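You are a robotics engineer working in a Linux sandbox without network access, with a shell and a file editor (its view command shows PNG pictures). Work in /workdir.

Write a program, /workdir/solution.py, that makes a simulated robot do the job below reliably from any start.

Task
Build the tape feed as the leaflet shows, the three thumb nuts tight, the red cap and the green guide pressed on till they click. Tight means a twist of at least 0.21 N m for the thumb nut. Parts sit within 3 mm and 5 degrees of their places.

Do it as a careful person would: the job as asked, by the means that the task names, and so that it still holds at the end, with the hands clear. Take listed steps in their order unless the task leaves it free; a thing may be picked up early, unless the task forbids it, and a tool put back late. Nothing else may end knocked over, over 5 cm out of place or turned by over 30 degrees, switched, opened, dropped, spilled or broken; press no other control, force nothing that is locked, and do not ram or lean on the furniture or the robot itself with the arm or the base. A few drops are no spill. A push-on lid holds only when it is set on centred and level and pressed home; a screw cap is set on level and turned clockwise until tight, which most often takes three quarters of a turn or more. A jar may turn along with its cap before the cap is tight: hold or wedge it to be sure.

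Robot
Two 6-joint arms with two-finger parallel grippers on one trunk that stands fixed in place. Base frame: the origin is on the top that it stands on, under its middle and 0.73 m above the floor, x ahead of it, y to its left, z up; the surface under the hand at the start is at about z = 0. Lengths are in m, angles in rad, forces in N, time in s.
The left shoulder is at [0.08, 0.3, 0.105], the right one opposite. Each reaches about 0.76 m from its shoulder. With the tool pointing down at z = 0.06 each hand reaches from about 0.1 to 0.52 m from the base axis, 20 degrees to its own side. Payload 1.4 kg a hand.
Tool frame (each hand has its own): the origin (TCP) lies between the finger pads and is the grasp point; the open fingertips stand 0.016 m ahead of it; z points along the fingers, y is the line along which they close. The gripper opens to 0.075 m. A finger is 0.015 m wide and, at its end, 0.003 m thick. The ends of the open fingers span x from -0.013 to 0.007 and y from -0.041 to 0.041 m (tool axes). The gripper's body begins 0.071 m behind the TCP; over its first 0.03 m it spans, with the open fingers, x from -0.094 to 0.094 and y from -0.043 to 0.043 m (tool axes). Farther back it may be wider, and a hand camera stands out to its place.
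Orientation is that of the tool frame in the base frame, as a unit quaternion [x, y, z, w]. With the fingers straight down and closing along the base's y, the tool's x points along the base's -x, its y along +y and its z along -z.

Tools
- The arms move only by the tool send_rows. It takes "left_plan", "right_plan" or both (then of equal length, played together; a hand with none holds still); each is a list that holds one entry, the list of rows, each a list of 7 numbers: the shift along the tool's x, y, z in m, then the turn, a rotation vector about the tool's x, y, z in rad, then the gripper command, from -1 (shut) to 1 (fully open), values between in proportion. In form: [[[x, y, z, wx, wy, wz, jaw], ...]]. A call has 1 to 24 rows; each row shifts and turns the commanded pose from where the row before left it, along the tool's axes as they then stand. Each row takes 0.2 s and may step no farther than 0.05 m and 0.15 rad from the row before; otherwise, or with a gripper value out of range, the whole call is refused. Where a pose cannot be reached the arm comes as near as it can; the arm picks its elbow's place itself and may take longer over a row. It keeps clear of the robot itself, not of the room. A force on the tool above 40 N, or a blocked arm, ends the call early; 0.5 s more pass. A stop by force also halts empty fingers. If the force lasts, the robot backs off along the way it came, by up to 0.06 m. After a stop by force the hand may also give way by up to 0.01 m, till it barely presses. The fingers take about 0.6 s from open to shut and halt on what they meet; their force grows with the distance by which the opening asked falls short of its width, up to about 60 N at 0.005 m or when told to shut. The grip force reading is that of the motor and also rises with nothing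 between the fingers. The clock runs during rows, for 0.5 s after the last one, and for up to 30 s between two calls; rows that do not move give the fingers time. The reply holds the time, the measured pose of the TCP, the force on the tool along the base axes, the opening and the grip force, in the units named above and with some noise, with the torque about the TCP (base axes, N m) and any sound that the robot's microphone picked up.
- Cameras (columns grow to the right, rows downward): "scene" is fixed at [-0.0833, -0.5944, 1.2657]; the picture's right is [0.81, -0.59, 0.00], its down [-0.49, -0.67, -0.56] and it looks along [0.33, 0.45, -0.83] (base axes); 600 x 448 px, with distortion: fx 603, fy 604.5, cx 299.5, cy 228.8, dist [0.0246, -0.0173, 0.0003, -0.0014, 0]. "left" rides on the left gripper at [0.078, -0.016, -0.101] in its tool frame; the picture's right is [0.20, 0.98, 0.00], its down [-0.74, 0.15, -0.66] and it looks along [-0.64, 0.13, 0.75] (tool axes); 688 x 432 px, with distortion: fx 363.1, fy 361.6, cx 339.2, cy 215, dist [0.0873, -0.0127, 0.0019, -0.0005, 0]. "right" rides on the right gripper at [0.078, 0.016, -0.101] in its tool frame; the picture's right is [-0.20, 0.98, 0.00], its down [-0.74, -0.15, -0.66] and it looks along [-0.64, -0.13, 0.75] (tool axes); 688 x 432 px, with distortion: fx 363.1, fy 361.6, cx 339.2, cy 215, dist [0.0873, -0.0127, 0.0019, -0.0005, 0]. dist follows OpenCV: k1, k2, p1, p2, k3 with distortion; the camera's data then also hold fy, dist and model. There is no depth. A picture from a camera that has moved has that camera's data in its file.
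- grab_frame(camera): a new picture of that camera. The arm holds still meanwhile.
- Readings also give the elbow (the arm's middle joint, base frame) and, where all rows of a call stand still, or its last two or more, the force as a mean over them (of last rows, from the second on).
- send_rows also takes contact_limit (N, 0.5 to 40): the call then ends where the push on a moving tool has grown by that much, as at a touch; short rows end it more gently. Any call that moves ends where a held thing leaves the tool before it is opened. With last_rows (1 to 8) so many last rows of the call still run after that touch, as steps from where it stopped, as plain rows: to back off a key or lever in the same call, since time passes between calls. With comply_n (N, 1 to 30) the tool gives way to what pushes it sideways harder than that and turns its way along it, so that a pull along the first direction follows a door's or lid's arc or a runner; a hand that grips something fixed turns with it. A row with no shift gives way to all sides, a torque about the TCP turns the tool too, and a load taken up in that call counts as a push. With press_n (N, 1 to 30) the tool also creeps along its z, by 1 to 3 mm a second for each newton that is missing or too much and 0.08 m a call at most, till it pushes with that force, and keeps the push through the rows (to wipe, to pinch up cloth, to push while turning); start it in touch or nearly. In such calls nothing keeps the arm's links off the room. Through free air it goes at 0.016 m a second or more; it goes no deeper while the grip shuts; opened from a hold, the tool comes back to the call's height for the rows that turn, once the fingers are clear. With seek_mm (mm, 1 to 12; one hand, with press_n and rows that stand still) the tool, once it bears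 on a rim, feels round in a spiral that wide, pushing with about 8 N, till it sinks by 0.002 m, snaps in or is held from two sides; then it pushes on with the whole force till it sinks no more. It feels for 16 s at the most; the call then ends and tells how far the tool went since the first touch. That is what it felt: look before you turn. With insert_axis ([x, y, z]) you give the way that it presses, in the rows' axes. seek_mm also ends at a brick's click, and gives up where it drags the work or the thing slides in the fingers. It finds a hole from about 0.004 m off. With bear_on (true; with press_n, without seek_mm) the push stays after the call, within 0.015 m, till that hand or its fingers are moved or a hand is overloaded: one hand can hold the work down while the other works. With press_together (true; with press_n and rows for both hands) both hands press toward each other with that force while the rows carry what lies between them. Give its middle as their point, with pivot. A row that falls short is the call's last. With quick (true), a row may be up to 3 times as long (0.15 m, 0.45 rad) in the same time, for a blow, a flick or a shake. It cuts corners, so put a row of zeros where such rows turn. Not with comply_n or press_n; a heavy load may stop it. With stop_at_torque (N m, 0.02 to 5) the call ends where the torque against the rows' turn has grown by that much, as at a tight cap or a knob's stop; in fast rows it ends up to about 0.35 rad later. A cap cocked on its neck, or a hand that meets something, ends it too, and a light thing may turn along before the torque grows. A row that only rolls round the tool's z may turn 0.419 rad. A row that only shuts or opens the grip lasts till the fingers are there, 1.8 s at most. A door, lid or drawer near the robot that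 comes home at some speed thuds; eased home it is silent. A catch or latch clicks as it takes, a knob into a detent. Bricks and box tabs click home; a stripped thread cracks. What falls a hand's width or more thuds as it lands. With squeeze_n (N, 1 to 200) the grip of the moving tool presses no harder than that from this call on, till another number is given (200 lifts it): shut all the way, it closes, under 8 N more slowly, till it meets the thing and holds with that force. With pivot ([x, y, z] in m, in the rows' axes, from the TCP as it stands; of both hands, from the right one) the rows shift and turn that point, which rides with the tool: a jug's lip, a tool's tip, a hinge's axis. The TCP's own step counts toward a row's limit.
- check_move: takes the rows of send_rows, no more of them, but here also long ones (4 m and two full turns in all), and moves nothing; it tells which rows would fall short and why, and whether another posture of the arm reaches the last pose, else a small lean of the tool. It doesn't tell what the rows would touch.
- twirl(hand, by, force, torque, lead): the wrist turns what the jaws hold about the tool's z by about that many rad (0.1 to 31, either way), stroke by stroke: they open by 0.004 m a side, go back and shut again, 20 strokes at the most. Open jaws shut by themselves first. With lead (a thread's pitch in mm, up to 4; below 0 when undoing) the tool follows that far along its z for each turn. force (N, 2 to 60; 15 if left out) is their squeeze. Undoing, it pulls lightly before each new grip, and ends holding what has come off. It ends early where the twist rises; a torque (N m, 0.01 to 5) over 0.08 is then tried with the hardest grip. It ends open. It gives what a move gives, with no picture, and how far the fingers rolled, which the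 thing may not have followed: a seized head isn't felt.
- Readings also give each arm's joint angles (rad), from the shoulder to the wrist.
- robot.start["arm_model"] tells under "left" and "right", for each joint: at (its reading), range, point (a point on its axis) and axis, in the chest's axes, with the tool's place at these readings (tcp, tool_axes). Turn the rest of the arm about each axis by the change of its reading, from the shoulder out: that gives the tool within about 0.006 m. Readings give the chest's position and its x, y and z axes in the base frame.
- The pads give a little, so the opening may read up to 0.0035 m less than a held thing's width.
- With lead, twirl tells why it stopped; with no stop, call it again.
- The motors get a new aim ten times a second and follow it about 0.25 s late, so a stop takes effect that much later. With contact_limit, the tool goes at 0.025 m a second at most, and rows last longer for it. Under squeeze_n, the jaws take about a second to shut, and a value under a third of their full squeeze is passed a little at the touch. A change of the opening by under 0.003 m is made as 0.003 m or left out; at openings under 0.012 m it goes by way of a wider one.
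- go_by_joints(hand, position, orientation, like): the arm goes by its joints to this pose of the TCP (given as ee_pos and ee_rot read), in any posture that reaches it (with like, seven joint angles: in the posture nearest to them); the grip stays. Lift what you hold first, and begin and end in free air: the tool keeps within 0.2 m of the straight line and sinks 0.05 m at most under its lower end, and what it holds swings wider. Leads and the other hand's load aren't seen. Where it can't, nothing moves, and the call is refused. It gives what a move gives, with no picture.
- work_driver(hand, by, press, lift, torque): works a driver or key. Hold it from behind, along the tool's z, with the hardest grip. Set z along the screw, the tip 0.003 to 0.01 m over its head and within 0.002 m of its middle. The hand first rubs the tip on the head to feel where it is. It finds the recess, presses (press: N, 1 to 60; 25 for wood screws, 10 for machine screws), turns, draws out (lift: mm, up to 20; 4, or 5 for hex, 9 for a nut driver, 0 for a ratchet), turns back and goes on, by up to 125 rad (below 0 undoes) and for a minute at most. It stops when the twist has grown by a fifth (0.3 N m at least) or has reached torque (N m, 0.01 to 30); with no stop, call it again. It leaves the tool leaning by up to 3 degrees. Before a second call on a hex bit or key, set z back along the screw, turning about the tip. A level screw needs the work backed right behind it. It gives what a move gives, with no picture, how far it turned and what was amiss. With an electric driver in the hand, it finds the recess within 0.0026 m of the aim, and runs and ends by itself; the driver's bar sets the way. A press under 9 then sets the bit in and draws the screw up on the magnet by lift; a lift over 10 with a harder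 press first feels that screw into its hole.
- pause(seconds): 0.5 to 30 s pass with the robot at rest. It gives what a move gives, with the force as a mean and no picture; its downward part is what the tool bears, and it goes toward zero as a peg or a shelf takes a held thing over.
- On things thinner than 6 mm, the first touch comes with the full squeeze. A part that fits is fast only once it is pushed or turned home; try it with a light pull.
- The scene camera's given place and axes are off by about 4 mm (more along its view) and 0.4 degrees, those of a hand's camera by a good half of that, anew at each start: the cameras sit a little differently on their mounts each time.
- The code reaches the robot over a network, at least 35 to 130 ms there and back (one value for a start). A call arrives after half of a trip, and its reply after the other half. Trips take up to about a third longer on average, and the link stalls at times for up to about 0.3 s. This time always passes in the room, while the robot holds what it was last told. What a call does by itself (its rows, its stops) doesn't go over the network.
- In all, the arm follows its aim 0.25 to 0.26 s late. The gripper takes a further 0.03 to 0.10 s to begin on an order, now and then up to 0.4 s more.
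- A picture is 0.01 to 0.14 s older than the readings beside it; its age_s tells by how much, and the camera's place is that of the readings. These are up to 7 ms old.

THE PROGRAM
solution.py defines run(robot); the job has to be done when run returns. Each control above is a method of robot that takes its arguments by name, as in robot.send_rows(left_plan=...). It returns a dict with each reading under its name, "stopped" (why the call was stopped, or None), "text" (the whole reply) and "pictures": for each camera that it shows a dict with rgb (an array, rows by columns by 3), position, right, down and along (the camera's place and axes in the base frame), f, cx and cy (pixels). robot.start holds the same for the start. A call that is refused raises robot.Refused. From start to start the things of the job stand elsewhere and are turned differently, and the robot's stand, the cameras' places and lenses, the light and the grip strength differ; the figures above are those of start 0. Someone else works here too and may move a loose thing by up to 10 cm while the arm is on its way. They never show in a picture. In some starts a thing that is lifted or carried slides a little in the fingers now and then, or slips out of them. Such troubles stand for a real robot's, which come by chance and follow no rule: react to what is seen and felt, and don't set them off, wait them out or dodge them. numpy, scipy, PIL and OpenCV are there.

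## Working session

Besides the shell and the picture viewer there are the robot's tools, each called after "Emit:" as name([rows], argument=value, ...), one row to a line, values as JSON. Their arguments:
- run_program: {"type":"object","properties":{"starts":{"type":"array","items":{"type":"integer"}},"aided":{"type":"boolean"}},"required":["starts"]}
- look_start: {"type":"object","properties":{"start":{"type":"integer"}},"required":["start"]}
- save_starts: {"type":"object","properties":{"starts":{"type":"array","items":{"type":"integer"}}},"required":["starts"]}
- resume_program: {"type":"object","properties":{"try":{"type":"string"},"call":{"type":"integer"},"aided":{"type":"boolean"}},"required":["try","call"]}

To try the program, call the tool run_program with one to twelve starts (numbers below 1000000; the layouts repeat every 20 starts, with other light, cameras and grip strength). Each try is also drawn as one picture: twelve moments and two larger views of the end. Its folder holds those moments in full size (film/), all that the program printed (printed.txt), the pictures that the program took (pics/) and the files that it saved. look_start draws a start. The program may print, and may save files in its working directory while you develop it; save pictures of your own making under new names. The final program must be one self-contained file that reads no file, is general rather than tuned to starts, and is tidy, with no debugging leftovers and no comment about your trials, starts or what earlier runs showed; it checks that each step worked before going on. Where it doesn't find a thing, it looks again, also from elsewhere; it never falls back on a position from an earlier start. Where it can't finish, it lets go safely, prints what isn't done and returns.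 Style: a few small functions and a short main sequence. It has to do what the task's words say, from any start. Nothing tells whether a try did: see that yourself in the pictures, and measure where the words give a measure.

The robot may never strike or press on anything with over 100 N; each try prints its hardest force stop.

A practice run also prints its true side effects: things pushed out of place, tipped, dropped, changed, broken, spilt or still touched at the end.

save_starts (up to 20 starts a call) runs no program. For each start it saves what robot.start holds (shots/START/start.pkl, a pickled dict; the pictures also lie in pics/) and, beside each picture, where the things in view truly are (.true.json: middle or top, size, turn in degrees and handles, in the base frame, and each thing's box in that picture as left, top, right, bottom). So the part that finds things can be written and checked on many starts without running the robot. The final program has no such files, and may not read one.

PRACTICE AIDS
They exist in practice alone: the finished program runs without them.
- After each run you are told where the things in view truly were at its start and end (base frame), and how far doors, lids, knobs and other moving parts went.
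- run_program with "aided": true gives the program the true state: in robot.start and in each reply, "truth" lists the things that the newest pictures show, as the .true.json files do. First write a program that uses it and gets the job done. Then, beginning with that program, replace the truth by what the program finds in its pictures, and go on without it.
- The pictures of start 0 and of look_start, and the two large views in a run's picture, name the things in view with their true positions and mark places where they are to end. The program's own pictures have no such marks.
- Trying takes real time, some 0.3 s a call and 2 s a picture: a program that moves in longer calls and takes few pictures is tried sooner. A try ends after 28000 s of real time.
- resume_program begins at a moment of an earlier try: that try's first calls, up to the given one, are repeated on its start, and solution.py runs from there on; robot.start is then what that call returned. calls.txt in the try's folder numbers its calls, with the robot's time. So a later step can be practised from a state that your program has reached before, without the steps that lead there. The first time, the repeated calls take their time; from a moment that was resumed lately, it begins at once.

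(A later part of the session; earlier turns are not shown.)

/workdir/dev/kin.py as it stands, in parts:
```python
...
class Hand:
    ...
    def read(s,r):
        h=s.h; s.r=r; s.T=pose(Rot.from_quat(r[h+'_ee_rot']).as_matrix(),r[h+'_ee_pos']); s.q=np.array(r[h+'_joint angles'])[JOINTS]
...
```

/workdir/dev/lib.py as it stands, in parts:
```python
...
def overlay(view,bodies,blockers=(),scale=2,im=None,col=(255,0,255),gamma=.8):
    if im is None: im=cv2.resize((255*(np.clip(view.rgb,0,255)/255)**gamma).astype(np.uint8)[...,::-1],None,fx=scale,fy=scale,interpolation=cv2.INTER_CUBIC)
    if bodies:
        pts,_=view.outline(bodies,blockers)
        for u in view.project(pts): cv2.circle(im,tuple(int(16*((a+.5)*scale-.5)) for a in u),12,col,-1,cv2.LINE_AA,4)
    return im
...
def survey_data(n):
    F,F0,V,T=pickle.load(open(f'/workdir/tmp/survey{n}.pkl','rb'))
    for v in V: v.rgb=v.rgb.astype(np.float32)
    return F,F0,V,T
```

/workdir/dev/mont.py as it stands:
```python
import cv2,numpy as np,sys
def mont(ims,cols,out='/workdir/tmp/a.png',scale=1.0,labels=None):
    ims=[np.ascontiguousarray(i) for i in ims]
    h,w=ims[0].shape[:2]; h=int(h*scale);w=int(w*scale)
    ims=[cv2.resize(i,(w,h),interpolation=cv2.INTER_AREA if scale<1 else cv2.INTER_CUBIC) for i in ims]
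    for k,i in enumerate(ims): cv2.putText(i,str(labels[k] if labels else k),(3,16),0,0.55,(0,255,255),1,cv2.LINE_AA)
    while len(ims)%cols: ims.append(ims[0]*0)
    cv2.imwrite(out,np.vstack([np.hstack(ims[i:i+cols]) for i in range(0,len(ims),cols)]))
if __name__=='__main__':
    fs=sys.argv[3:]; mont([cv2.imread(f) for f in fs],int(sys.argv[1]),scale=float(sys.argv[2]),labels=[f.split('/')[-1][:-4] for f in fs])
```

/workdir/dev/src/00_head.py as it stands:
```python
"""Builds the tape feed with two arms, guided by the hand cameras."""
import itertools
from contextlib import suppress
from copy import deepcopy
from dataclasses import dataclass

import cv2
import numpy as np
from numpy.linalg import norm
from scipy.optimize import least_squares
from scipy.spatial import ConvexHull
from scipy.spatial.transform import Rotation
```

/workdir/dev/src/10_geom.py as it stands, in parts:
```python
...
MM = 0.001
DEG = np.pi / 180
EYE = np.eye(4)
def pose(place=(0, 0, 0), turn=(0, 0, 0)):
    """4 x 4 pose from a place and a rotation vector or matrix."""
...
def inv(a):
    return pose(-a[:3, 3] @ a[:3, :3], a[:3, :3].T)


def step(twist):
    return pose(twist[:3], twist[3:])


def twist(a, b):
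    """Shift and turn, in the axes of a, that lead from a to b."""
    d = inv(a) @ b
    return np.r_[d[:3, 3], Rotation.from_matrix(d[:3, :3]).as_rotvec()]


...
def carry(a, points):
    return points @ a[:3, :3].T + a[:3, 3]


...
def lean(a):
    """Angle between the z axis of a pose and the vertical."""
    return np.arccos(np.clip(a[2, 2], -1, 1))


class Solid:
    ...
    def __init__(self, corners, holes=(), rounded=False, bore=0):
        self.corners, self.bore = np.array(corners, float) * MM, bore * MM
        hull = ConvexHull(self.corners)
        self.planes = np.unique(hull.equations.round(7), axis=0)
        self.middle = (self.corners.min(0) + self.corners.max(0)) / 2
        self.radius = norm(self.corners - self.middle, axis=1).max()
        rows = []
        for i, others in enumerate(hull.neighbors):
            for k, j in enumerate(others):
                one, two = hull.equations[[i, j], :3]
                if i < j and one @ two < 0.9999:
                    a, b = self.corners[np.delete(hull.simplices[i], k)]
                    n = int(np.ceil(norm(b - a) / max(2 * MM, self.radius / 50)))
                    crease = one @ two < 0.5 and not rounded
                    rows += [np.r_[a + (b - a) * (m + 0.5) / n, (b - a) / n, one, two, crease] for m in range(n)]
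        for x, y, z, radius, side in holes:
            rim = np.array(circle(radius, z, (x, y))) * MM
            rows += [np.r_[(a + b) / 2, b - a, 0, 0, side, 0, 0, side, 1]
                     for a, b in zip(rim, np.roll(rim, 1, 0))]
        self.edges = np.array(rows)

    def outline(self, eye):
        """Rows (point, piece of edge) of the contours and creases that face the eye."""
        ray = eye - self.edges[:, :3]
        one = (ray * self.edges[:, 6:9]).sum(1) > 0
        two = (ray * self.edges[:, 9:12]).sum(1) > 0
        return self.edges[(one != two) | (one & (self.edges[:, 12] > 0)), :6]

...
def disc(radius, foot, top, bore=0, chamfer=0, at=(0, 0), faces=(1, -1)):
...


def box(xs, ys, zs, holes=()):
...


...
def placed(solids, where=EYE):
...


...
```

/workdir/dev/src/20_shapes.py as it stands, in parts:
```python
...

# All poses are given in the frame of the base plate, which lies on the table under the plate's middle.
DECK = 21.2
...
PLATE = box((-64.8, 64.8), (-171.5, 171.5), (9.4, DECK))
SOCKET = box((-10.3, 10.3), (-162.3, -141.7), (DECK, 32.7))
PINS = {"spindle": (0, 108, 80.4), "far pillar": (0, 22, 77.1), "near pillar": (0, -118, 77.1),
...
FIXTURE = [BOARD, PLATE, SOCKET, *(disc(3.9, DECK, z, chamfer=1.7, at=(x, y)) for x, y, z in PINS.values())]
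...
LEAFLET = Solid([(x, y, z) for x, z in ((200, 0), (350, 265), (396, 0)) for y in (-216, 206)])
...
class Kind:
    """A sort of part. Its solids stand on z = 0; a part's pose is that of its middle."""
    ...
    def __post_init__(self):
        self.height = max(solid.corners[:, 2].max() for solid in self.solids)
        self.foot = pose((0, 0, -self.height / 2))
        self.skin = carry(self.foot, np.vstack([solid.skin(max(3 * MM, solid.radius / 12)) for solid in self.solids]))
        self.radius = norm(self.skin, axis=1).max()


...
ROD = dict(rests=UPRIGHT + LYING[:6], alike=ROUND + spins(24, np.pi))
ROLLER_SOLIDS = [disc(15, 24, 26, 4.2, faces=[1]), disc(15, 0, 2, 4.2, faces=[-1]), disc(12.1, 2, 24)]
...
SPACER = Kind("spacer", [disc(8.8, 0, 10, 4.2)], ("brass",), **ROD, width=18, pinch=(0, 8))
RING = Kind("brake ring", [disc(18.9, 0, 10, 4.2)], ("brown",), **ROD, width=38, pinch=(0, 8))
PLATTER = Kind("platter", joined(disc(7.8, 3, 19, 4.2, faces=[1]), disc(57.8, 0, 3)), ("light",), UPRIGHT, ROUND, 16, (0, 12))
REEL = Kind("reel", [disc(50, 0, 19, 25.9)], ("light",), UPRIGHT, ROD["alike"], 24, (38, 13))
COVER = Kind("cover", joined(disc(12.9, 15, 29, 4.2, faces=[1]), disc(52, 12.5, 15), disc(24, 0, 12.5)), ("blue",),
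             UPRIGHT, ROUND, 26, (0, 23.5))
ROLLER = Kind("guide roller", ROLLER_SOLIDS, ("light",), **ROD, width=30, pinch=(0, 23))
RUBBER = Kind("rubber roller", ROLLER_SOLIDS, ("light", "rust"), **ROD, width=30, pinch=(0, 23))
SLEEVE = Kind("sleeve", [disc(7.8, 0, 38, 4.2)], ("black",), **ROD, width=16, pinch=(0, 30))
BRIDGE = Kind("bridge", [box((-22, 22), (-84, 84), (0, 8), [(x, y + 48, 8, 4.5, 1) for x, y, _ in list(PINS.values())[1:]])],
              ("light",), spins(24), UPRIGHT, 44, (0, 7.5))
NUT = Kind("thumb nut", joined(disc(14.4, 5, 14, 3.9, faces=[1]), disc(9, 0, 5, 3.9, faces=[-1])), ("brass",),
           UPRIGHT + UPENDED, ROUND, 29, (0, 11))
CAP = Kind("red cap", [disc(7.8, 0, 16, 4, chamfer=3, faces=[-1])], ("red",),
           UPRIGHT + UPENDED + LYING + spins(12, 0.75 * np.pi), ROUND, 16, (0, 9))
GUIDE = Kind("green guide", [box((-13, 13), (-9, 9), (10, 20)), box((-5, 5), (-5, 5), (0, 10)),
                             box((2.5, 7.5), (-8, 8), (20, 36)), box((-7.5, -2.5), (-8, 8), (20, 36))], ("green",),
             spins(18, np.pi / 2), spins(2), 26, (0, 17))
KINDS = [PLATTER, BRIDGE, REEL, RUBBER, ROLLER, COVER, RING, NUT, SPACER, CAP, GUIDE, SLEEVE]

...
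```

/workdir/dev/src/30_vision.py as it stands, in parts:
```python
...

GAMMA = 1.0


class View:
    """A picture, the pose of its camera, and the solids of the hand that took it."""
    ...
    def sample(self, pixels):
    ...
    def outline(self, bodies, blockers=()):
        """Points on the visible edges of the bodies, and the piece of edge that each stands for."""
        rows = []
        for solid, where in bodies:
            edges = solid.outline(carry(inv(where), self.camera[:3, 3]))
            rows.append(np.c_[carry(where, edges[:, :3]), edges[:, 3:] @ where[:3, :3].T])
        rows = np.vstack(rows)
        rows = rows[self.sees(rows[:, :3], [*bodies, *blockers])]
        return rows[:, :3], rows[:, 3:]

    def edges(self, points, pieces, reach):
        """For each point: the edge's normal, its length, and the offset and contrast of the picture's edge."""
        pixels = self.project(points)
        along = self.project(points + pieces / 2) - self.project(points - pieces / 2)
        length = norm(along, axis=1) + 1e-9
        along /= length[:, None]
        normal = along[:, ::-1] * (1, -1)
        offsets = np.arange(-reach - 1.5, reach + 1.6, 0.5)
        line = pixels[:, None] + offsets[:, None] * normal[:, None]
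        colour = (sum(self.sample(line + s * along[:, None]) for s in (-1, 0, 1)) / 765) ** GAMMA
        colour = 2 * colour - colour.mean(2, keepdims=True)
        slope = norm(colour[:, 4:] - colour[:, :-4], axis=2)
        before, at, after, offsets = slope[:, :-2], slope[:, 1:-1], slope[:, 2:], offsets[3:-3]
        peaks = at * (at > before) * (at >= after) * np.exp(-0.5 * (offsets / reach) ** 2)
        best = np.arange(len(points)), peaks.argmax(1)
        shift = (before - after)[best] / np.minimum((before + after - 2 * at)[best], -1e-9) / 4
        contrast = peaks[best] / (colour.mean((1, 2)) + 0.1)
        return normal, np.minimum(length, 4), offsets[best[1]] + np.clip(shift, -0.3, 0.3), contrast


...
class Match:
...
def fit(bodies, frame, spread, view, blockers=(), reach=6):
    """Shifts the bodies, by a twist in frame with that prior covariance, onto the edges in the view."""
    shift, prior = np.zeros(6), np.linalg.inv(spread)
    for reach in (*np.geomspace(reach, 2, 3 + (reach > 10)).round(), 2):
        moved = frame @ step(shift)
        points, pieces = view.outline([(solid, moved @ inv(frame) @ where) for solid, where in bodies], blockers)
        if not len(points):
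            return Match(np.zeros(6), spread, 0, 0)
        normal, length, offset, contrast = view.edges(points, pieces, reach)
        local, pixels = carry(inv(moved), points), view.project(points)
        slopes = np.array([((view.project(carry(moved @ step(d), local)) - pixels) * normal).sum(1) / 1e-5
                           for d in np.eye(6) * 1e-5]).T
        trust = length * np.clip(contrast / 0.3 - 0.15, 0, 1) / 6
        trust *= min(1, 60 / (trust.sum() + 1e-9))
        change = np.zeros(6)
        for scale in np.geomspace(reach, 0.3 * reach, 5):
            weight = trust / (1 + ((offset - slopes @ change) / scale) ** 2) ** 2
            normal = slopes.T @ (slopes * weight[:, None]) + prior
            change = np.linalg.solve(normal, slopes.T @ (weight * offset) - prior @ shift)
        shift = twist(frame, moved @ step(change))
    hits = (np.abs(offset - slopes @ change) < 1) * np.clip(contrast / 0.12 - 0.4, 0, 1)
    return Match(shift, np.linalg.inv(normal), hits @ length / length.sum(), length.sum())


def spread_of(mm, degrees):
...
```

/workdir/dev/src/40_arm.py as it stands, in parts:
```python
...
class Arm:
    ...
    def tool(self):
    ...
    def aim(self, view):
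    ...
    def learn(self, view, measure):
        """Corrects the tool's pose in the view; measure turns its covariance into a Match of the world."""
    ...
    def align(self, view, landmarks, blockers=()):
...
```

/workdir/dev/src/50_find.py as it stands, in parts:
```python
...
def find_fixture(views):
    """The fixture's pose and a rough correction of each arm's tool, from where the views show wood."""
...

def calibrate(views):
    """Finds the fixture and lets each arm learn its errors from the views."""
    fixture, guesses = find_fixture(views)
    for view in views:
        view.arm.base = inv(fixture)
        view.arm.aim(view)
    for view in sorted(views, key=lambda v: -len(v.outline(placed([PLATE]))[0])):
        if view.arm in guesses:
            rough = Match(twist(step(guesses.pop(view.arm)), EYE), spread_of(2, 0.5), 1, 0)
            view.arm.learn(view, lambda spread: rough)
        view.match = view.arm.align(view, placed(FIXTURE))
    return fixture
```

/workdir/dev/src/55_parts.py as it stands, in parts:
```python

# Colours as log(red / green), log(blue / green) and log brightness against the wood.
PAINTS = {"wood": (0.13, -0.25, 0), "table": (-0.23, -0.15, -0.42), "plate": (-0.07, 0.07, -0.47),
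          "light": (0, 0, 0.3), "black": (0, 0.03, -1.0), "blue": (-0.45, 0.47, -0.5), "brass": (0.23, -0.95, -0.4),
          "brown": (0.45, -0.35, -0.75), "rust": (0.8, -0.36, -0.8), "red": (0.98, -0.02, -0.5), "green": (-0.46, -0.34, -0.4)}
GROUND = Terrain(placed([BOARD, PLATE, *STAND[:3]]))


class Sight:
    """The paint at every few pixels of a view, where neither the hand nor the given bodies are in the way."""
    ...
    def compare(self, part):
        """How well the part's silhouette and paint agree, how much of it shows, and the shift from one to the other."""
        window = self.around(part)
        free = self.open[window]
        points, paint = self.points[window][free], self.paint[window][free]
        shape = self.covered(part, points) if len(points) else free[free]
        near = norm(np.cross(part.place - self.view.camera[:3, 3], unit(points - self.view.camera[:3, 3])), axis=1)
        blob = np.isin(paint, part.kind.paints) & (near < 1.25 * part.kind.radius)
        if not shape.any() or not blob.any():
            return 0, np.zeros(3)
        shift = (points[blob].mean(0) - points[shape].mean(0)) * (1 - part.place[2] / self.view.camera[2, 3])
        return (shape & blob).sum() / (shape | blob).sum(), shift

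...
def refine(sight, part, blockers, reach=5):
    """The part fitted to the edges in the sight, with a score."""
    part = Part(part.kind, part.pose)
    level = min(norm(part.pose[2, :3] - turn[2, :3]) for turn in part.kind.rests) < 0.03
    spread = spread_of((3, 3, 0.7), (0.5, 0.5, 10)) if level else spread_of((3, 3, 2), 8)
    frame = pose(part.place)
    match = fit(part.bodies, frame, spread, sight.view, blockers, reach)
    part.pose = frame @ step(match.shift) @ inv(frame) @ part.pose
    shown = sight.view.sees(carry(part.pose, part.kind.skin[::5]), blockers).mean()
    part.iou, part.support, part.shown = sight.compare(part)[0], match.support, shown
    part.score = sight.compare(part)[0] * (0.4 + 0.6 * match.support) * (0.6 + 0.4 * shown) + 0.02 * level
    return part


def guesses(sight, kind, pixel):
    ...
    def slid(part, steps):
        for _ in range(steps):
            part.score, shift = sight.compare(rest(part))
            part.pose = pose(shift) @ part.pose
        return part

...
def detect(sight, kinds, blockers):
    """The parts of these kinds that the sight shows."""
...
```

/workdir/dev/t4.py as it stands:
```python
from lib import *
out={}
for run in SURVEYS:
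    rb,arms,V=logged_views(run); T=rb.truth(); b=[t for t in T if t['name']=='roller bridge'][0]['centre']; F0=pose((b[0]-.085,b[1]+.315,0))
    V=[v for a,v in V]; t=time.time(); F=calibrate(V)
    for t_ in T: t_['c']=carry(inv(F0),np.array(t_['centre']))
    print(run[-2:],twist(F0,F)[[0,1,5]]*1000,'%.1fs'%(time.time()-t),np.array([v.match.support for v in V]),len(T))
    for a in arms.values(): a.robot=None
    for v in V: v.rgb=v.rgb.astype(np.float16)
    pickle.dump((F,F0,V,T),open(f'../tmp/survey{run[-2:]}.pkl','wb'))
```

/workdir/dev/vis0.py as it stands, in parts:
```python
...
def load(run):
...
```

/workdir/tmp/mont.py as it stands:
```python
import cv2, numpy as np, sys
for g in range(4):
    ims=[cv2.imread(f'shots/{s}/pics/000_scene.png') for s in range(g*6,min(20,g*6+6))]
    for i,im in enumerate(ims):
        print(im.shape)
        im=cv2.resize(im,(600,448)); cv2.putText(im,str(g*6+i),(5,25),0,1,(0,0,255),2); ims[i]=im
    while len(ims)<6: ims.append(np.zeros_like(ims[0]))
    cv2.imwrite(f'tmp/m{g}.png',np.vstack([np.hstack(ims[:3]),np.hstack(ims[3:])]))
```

View /workdir/tmp/a.png

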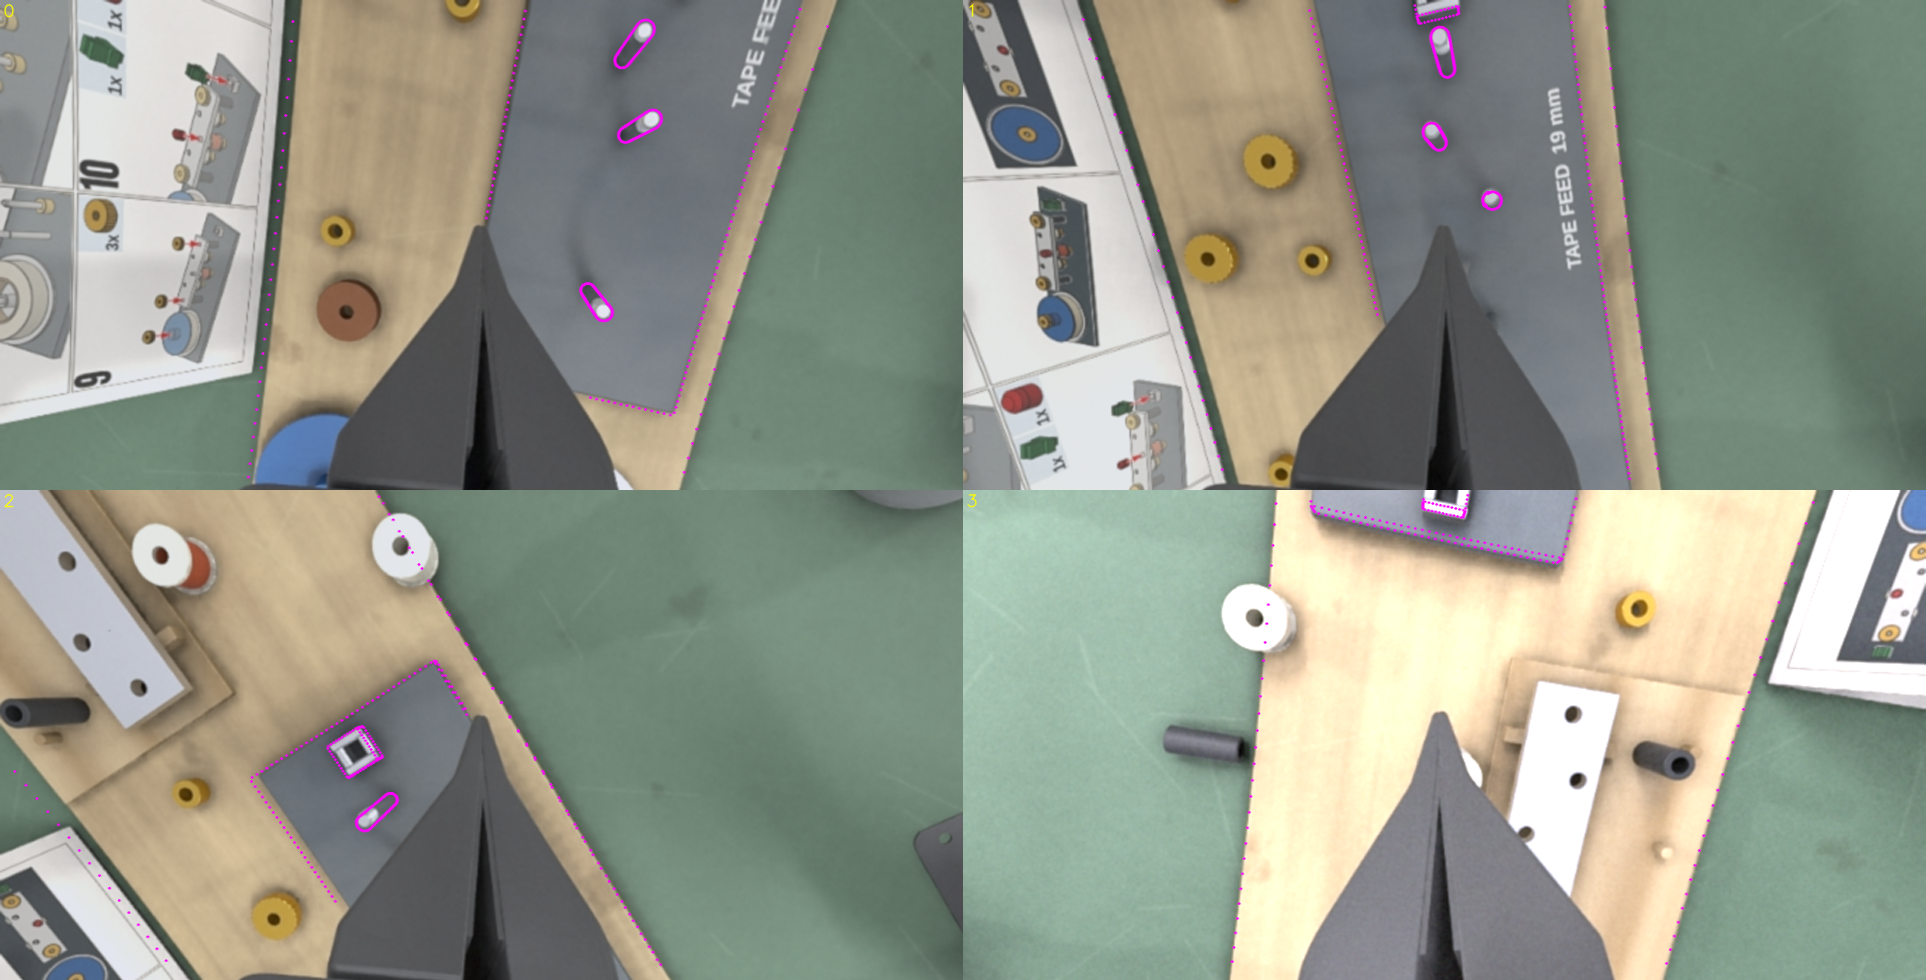

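```bash
cd /workdir/dev; python3 - <<'E'
p='src/10_geom.py'; s=open(p).read()
s=s.replace('''        self.corners, self.bore = np.array(corners, float) * MM, bore * MM
''','''        self.corners, self.bore, self.hue = np.array(corners, float) * MM, bore * MM, (np.nan, np.nan)
''')
open(p,'w').write(s)

p='src/20_shapes.py'; s=open(p).read()
s=s.replace('''# All poses are given''','''# Colours as log(red / green), log(blue / green) and log brightness against the wood.
PAINTS = {"wood": (0.13, -0.25, 0), "table": (-0.23, -0.15, -0.42), "plate": (-0.07, 0.07, -0.47), "shade": (0.2, -0.33, -0.8),
          "light": (0, 0, 0.3), "black": (0, 0.03, -1.0), "blue": (-0.45, 0.47, -0.5), "brass": (0.23, -0.95, -0.4),
          "brown": (0.47, -0.35, -0.75), "rust": (0.8, -0.36, -0.8), "red": (0.98, -0.02, -0.5), "green": (-0.46, -0.34, -0.4)}

# All poses are given''')
s=s.replace('''SOCKET = box''','''BOARD.hue, PLATE.hue = PAINTS["wood"][:2], PAINTS["plate"][:2]
SOCKET = box''')
s=s.replace('''        self.foot = pose((0, 0, -self.height / 2))
''','''        self.foot = pose((0, 0, -self.height / 2))
        for solid in self.solids[:2] if len(self.paints) > 1 else self.solids:
            solid.hue = PAINTS[self.paints[0]][:2]
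''')
s=s.replace('[disc(50, 0, 19, 25.9)]','[disc(50, 0, 19, 28)]')
s=s.replace('''ROLLER = Kind("guide roller", ROLLER_SOLIDS, ("light",), **ROD, width=30, pinch=(0, 23))
RUBBER = Kind("rubber roller", ROLLER_SOLIDS, ("light", "rust"), **ROD, width=30, pinch=(0, 23))
''','''ROLLER = Kind("guide roller", ROLLER_SOLIDS, ("light", "rust"), **ROD, width=30, pinch=(0, 23))
RUBBER = replace(ROLLER, name="rubber roller")
''')
s=s.replace('chamfer=3, faces=[-1])], ("red",),','chamfer=3, faces=[-1])], ("red", "rust"),')
s=s.replace("KINDS = [PLATTER, BRIDGE, REEL, RUBBER, ROLLER,","KINDS = [PLATTER, BRIDGE, REEL, ROLLER,")
open(p,'w').write(s)
p='src/00_head.py'; s=open(p).read()
s=s.replace("import dataclass","import dataclass, replace")
open(p,'w').write(s)

p='src/30_vision.py'; s=open(p).read()
s=s.replace('''GAMMA = 1.0


''','\n')
s=s.replace('''and the piece of edge that each stands for."""''','''the piece of edge that each stands for, and its hue."""''')
s=s.replace('''edges[:, 3:] @ where[:3, :3].T])''','''edges[:, 3:] @ where[:3, :3].T,
                              np.tile(solid.hue, (len(edges), 1))])''')
s=s.replace("return rows[:, :3], rows[:, 3:]","return rows[:, :3], rows[:, 3:6], rows[:, 6:]")
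s=s.replace("def edges(self, points, pieces, reach):","def edges(self, points, pieces, hues, reach):")
s=s.replace('''        colour = (sum(self.sample(line + s * along[:, None]) for s in (-1, 0, 1)) / 765) ** GAMMA
''','''        colour = sum(self.sample(line + s * along[:, None]) for s in (-1, 0, 1)) / 765
        logs = np.log(colour + 0.012)
        strange = norm(logs[..., ::2] - logs[..., 1:2] - hues[:, None], axis=2) / (0.2 + 0.35 * norm(hues, axis=1)[:, None])
        belongs = np.nan_to_num(np.exp(-np.minimum(strange[:, 6:], strange[:, :-6]) ** 4), nan=1)
''')
s=s.replace("peaks = at * (at > before)","peaks = belongs * at * (at > before)")
s=s.replace("points, pieces = view.outline(","points, pieces, hues = view.outline(")
s=s.replace("view.edges(points, pieces, reach)","view.edges(points, pieces, hues, reach)")
open(p,'w').write(s)

p='src/50_find.py'; s=open(p).read()
a=s.index('def calibrate')
s=s[:a]+'''def calibrate(views):
    """Finds the fixture and lets each arm learn its errors from the views."""
    fixture, guesses = find_fixture(views)
    for view in views:
        view.arm.base = inv(fixture)
        view.arm.aim(view)
    views = sorted(views, key=lambda view: -len(view.outline(placed([PLATE]))[0]))
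    for arm, guess in guesses.items():
        own = [view for view in views if view.arm is arm]
        arm.learn(own[0], lambda spread: Match(twist(step(guess), EYE), spread_of(5, 1), 1, 0))
        for doubt in (arm.doubt, arm.doubt):
            arm.doubt = doubt
            for view in own:
                view.match = arm.align(view, placed(FIXTURE), placed([LEAFLET]))
    return fixture
'''
open(p,'w').write(s)

p='src/55_parts.py'; s=open(p).read()
s=s[s.index('GROUND ='):]
s='\n\n'+s
s=s.replace('''        blob = np.isin(paint, part.kind.paints) & (near < 1.25 * part.kind.radius)
''','''        eye, ends = (carry(inv(part.pose), p) for p in (self.view.camera[:3, 3], points))
        face = eye + (ends - eye) * ((np.sign(eye[2]) * part.kind.height / 2 - eye[2]) / (ends - eye)[:, 2:])
        solid = norm(face[:, :2], axis=1) >= part.kind.solids[0].bore
        shape, blob = shape & solid, np.isin(paint, part.kind.paints) & (near < 1.25 * part.kind.radius) & solid
''')
s=s.replace('''            return 0, np.zeros(3)
''','''            return 0, np.zeros(3), 0
''')
s=s.replace("return (shape & blob).sum() / (shape | blob).sum(), shift","return (shape & blob).sum() / (shape | blob).sum(), shift, (paint[shape] == \"rust\").mean()")
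s=s.replace("part.score, shift = sight","part.score, shift, _ = sight")
s=s.replace('''    part.score = sight.compare(part)[0] * (0.4 + 0.6 * match.support) * (0.6 + 0.4 * shown) + 0.02 * level
''','''    overlap, _, rust = sight.compare(part)
    part.score = overlap * (0.3 + 0.7 * match.support) * (0.35 + 0.65 * shown) + 0.02 * level
    part.rust = rust
    if part.kind is ROLLER and rust > 0.03:
        part.kind = RUBBER
''')
open(p,'w').write(s)
for p in ('lib.py','dbg.py'):
    s=open(p).read(); s=s.replace("pts,_=view.outline(bodies,blockers)","pts=view.outline(bodies,blockers)[0]"); open(p,'w').write(s)
E
python3 t4.py
cat > t9.py <<'E'
from lib import *
N={'brake ring':RING,'reel platter':PLATTER,'small tape reel':REEL,'reel cover':COVER,'brass spacer':SPACER,'guide roller':ROLLER,'rubber roller':RUBBER,'pillar sleeve':SLEEVE,'roller bridge':BRIDGE,'thumb nut':NUT,'oil cap':CAP,'tape guide':GUIDE}
out=[]
for n in map(int,sys.argv[1:]):
  F,F0,V,T=survey_data(n); t0=time.time()
  B=placed([LEAFLET,*FIXTURE[2:]])
  for i,v in enumerate(V):
    v.arm.aim(v); s=Sight(v,B)
    for p in detect(s,KINDS,B):
        t=min(T,key=lambda t:norm(t['c']-p.place)); d=(p.place-t['c'])*1000
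        out.append(dict(n=n,i=i,kind=p.kind.name,pose=p.pose,score=p.score,iou=p.iou,sup=p.support,shown=p.shown,rust=p.rust,tilt=lean(p.pose)/DEG,d=d,ttilt=t['tilt'],tname=N[t['name']].name))
  print(n,'%.1f'%(time.time()-t0),end='; ',flush=True)
pickle.dump(out,open(f'../tmp/det{sys.argv[1]}.pkl','wb'))
E
export OMP_NUM_THREADS=1 OPENBLAS_NUM_THREADS=1; python3 t9.py $(seq 20 29) & python3 t9.py $(seq 30 39); wait
```

```text
20 [  0.24  -6.51 -19.8 ] 2.8s [0.8  0.72 0.92 0.86 0.88 0.87 0.   0.61 1.   0.98 0.71 0.8 ] 16
21 [ 1.24  1.53 -0.86] 4.0s [0.   0.92 0.74 0.77 0.85 0.85 0.79 0.   1.   0.82 0.95 0.92 0.87 0.78] 16
22 [-4.43 -1.29 -9.26] 4.1s [0.59 0.62 0.89 0.91 0.87 0.82 0.6  0.58 1.   0.95 0.87 0.78] 16
23 [-16.4    5.46  20.69] 3.9s [0.64 0.83 0.86 0.79 0.81 0.96 0.   0.56 0.48 0.94 0.81 0.8 ] 16
24 [ 6.6   6.78 21.91] 3.8s [0.89 0.71 0.79 0.87 0.89 0.86 0.   0.72 0.93 0.97 0.89 0.79] 16
25 [-21.73   3.41  12.31] 3.9s [0.8  0.66 0.88 0.84 0.9  0.9  0.75 0.56 0.93 0.79 0.87 0.85] 17
26 [  4.17  -4.42 -13.44] 2.6s [0.95 0.73 0.91 0.85 0.84 0.91 0.   0.91 1.   1.   0.76 0.81] 16
27 [10.76  1.89 -7.46] 3.3s [0.82 0.95 0.9  0.88 0.83 0.76 0.   0.88 1.   0.87 0.92 0.69] 18
28 [-5.3   1.94 15.49] 2.6s [0.83 0.7  0.94 0.85 0.83 0.91 0.58 0.59 0.96 0.94 0.81 0.91] 16
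29 [10.38  2.15 19.94] 2.9s [0.97 0.9  0.9  0.8  0.87 0.87 0.   0.83 0.94 1.   0.89 0.92] 16
30 [ -2.4  -11.25 -54.79] 4.6s [0.85 0.67 0.86 0.86 0.87 0.87 0.61 0.56 0.91 1.   0.69 0.86] 16
31 [-2.43  1.55  9.83] 2.9s [0.48 0.66 0.89 0.86 0.87 0.9  0.   0.57 0.94 1.   0.77 0.83] 17
32 [-7.86  2.81 15.56] 3.2s [0.76 0.65 0.87 0.88 0.88 0.87 0.62 0.59 1.   0.92 0.84 0.86] 18
33 [  3.66 -11.54 -33.3 ] 4.3s [0.89 0.83 0.96 0.92 0.87 0.85 0.62 0.6  0.87 0.93 0.85 0.78] 18
34 [-9.83  1.14 14.1 ] 3.3s [0.66 0.83 0.91 0.82 0.81 0.96 0.   0.47 0.49 0.96 1.   0.76] 17
35 [-13.74   3.64  13.04] 3.5s [0.64 0.72 0.93 0.87 0.9  0.86 0.   0.57 0.93 0.9  0.75 0.77] 18
36 [ -2.02  -5.08 -19.86] 3.1s [0.69 0.81 0.85 0.79 0.93 0.82 1.   0.97 0.93 0.83 0.92 0.63] 18
37 [-5.91  1.91  6.95] 3.9s [0.68 0.64 0.86 0.9  0.85 0.8  0.83 0.61 1.   1.   0.9  0.78] 16
38 [  4.34  -7.15 -34.75] 2.9s [0.59 0.75 0.89 0.83 0.91 0.69 0.   0.51 0.52 0.91 0.8  0.89] 17
39 [ 1.64  5.23 17.38] 4.3s [0.65 0.63 0.9  0.86 0.87 0.88 0.   0.55 0.9  0.97 0.66 0.65] 16
20 13.0; 30 13.1; 31 8.5; 21 12.6; 32 10.4; 22 12.2; 33 11.9; 23 10.0; 24 6.8; 34 11.7; 25 13.3; 35 12.5; 26 7.6; 36 9.0; 27 8.2; 37 10.0; 28 11.2; 38 8.9; 29 8.1; 39 7.5; 
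```

```bash
cd /workdir/dev; cat > t11.py <<'E'
from lib import *
D=pickle.load(open('../tmp/det20.pkl','rb'))+pickle.load(open('../tmp/det30.pkl','rb'))
CNT={'platter':1,'bridge':1,'reel':1,'guide roller':2,'rubber roller':1,'cover':1,'brake ring':1,'thumb nut':3,'spacer':3,'red cap':1,'green guide':1,'sleeve':2}
E=[]; L={}
for n in range(20,40):
    keep=[]
    for d in sorted((d for d in D if d['n']==n),key=lambda d:-d['score']):
        k=[k for k in keep if norm(k['pose'][:2,3]-d['pose'][:2,3])<.018]
        if k:
            if d['kind']=='rubber roller' and k[0]['kind']=='guide roller' and d['score']>.5: k[0]['kind']=d['kind']
        else: keep.append(dict(d))
    msg=[]; L[n]=[]
    for kind,c in CNT.items():
        ks=[k for k in keep if k['kind']==kind]
        if len(ks)<c: msg.append(f'MISSING {kind}')
        for k in ks[c:]: msg.append('extra %s %.2f v%d %s'%(kind,k['score'],k['i'],(k['pose'][:3,3]*1000).round()))
        for k in ks[:c]:
            L[n].append((kind,k['pose']))
            has=norm(k['d'])<15; tl=k['tilt'] if kind in('red cap','thumb nut') else min(k['tilt'],180-k['tilt'])
            if has: E.append(k['d'])
            if k['score']<.68 or has and (norm(k['d'])>3 or abs(tl-k['ttilt'])>6 or k['tname']!=kind): msg.append('%s s%.2f (iou %.2f sup %.2f sh %.2f) v%d tilt %.0f/%s d%s %s'%(kind,k['score'],k['iou'],k['sup'],k['shown'],k['i'],tl,k['ttilt'] if has else '?',k['d'].round(1) if has else '',k['tname'] if has and k['tname']!=kind else ''))
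    print(n,'\n     '.join(msg))
E=np.array(E); print(E.mean(0),E.std(0)); pickle.dump(L,open('../tmp/layouts.pkl','wb'))
print('rust guide',np.percentile([d['rust'] for d in D if d['tname']=='guide roller' and norm(d['d'])<8],[50,90,99,100]),'rubber',np.percentile([d['rust'] for d in D if d['tname']=='rubber roller' and norm(d['d'])<8],[0,10,30,50,90]))
E
python3 t11.py
```

```text
20 reel s0.67 (iou 0.91 sup 0.81 sh 0.76) v0 tilt 9/0 d[0.8 0.3 1.9] 
     extra guide roller 0.45 v8 [  76. -386.   30.]
     extra sleeve 0.52 v5 [ 158. -272.   23.]
21 
22 
23 reel s0.46 (iou 0.84 sup 0.83 sh 0.40) v0 tilt 7/7 d[-0.3  0.1  0.4] 
     rubber roller s0.86 (iou 0.93 sup 0.88 sh 1.00) v11 tilt 16/0 d[-1.2 -3.7  0.7] 
     MISSING thumb nut
     extra sleeve 0.66 v2 [-195.  118.    8.]
     extra sleeve 0.42 v0 [-195.  142.    8.]
     extra sleeve 0.38 v0 [-195.  181.    8.]
     extra sleeve 0.35 v4 [-196.   80.    8.]
     extra sleeve 0.35 v11 [-196. -417.    8.]
24 extra platter 0.37 v2 [ 79. 480.  19.]
     extra bridge 0.39 v2 [292. 193.   4.]
     extra guide roller 0.42 v8 [  76. -385.   30.]
     guide roller s0.96 (iou 0.96 sup 1.00 sh 1.00) v8 tilt 11/0 d[-0.8  1.3  2.9] 
     sleeve s0.67 (iou 0.75 sup 0.81 sh 1.00) v9 tilt 0/0 d[ 0.2 -0.2 -0. ] 
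25 extra bridge 0.45 v3 [309. 226.   4.]
     extra guide roller 0.37 v10 [  92. -244.   30.]
     guide roller s0.50 (iou 0.71 sup 0.83 sh 0.64) v10 tilt 90/90 d[-0.6 -0.7  0.8] 
     extra sleeve 0.59 v8 [-195. -411.    8.]
     extra sleeve 0.46 v1 [-195.  214.    8.]
     extra sleeve 0.39 v6 [-195. -434.    8.]
     extra sleeve 0.39 v4 [-196.  188.    8.]
     extra sleeve 0.38 v10 [-195. -378.    8.]
     extra sleeve 0.38 v0 [-195.  280.    8.]
     extra sleeve 0.37 v6 [-195. -478.    8.]
26 extra guide roller 0.48 v8 [  75. -386.   30.]
     green guide s0.65 (iou 0.88 sup 0.73 sh 0.83) v10 tilt 90/? d 
27 extra bridge 0.37 v2 [276. 133.   4.]
     extra guide roller 0.49 v8 [  76. -386.   30.]
     guide roller s0.93 (iou 0.95 sup 0.97 sh 1.00) v10 tilt 11/0 d[-2.5 -0.8  0.8] 
28 bridge s0.81 (iou 0.98 sup 1.00 sh 0.73) v9 tilt 1/0 d[ 0.1 -0.6  3.4] 
     reel s0.64 (iou 0.96 sup 0.80 sh 0.65) v0 tilt 10/10 d[-1.1  0.1 -0.2] 
     extra guide roller 0.40 v10 [  92. -243.   30.]
     guide roller s0.43 (iou 0.75 sup 0.35 sh 1.00) v9 tilt 90/0 d[-6.9 -2.8  2.5] 
     green guide s0.68 (iou 0.79 sup 0.76 sh 1.00) v7 tilt 90/? d 
     extra sleeve 0.51 v1 [-194.  219.    8.]
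     extra sleeve 0.48 v3 [-195.  194.    8.]
     extra sleeve 0.39 v0 [-195.  281.    8.]
     extra sleeve 0.38 v9 [-194. -410.    8.]
     extra sleeve 0.37 v11 [-195. -318.    8.]
29 extra guide roller 0.41 v8 [-127. -424.   15.]
     guide roller s0.91 (iou 0.92 sup 0.96 sh 1.00) v10 tilt 0/0 d[ 0.  -0.4  0.3] rubber roller
     MISSING rubber roller
     green guide s0.65 (iou 0.81 sup 0.87 sh 0.83) v8 tilt 88/? d 
     extra sleeve 0.48 v1 [-195.  261.    8.]
     extra sleeve 0.47 v5 [ 187. -237.   23.]
     extra sleeve 0.38 v5 [-196.  135.    8.]
     extra sleeve 0.35 v0 [-196.  285.    8.]
30 bridge s0.72 (iou 0.95 sup 0.97 sh 0.66) v10 tilt 9/0 d[ 0.1 -1.7 -0.1] 
     extra reel 0.38 v2 [122. 505.  19.]
31 reel s0.68 (iou 0.88 sup 0.65 sh 1.00) v1 tilt 0/0 d[ 0.3 -0.3 -0.3] 
     extra guide roller 0.46 v8 [  75. -387.   30.]
     green guide s0.61 (iou 0.72 sup 0.74 sh 1.00) v9 tilt 90/? d 
     sleeve s0.64 (iou 0.70 sup 0.83 sh 1.00) v10 tilt 0/0 d[-0.3  0.1 -0.1] 
32 extra sleeve 0.50 v2 [-195.  220.    8.]
     extra sleeve 0.48 v7 [-194. -455.    8.]
     extra sleeve 0.43 v4 [-195.  149.    8.]
     extra sleeve 0.38 v11 [-195. -317.    8.]
     extra sleeve 0.38 v0 [-195.  250.    8.]
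     extra sleeve 0.37 v4 [-196.  195.    8.]
33 green guide s0.59 (iou 0.69 sup 0.75 sh 1.00) v8 tilt 90/90 d[-0.1  0.   0.4] 
     extra sleeve 0.37 v1 [-30. 171.  28.]
34 extra bridge 0.37 v3 [225. 252.   4.]
     extra guide roller 0.81 v10 [ -17. -320.   22.]
     guide roller s0.86 (iou 0.90 sup 0.91 sh 1.00) v5 tilt 0/0 d[0.5 0.5 0.3] rubber roller
     MISSING rubber roller
     extra sleeve 0.61 v11 [ -49. -267.   28.]
     extra sleeve 0.54 v2 [-196.  122.    8.]
     extra sleeve 0.40 v0 [-196.  148.    8.]
     extra sleeve 0.39 v6 [-199. -546.    8.]
     extra sleeve 0.37 v10 [-195. -474.    8.]
     extra sleeve 0.37 v4 [-196.   89.    8.]
     extra sleeve 0.35 v0 [-196.  186.    8.]
     sleeve s0.61 (iou 0.96 sup 0.90 sh 0.48) v8 tilt 90/? d 
35 
36 reel s0.63 (iou 0.90 sup 0.68 sh 0.81) v1 tilt 0/0 d[ 0.2  0.1 -0.1] 
37 bridge s0.59 (iou 1.00 sup 1.00 sh 0.36) v8 tilt 6/0 d[ 0.4 -0.   2.4] 
     reel s0.67 (iou 0.90 sup 0.68 sh 0.90) v1 tilt 0/0 d[ 0.3 -0.  -0.4] 
38 extra guide roller 0.74 v5 [-103. -103.   16.]
     guide roller s0.92 (iou 0.92 sup 1.00 sh 1.00) v9 tilt 9/0 d[ 0.6 -1.5  2.9] 
     MISSING rubber roller
39 bridge s0.47 (iou 0.80 sup 0.86 sh 0.42) v5 tilt 0/0 d[-0.  -0.7 -0. ] 
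     reel s0.65 (iou 0.88 sup 0.75 sh 0.83) v0 tilt 9/9 d[-0.1  0.8 -0. ] 
     extra guide roller 0.47 v8 [  77. -386.   30.]
     sleeve s0.83 (iou 0.94 sup 0.84 sh 1.00) v5 tilt 3/0 d[-1.1  0.6  3.8] 
[-0.05 -0.15  0.3 ] [0.59 0.64 0.56]
rust guide [0. 0. 0. 0.] rubber [0.   0.   0.02 0.06 0.21]
```

```bash
cd /workdir/dev
python3 - <<'E'
from lib import *
F,F0,V,T=survey_data(23); c=V[0].arm.chain
print(c.limits, 'straight',-np.angle(c.links[1]/c.links[0]),np.abs(c.links),c.wrist,c.foot,c.shoulder)
for v in V[::5]:
    print(v.tool[:3,3],lean(v.tool@pose(turn=(np.pi,0,0)))/DEG,v.camera[:3,3])
# base plate
v=V[1]; im=overlay(v,[],scale=1.4)
B=box((20,100),(200,400),(0,8)); im=overlay(v,placed([B],v.arm.base),im=im,scale=1.4)
v=V[5]; im2=overlay(v,placed([B,disc(55,0,20)],v.arm.base),scale=1.4)
v=V[2]; im3=overlay(v,placed([B,disc(55,0,20)],v.arm.base),scale=1.4)
v=V[4]; im4=overlay(v,placed([B,disc(55,0,20)],v.arm.base),scale=1.4)
mont([im,im2,im3,im4],2,scale=.7)
E
```

```text
[[-2.58  3.02]
 [-1.54  2.06]
 [ 0.03  3.05]
 [-1.54  1.54]
 [ 0.03  3.11]
 [-2.06  2.06]] straight 0.24008870897950038 [0.26 0.25 0.07] [-0.04  0.   -0.17] [0.06 0.3  0.1 ] 0.020000999975001255j
[-0.01  0.36  0.18] 29.79877587399436 [0.01 0.35 0.31]
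[-0.02 -0.16  0.18] 28.514343173356504 [-0.04 -0.18  0.31]
[ 0.06 -0.31  0.18] 26.665467381132004 [ 0.04 -0.29  0.3 ]
```

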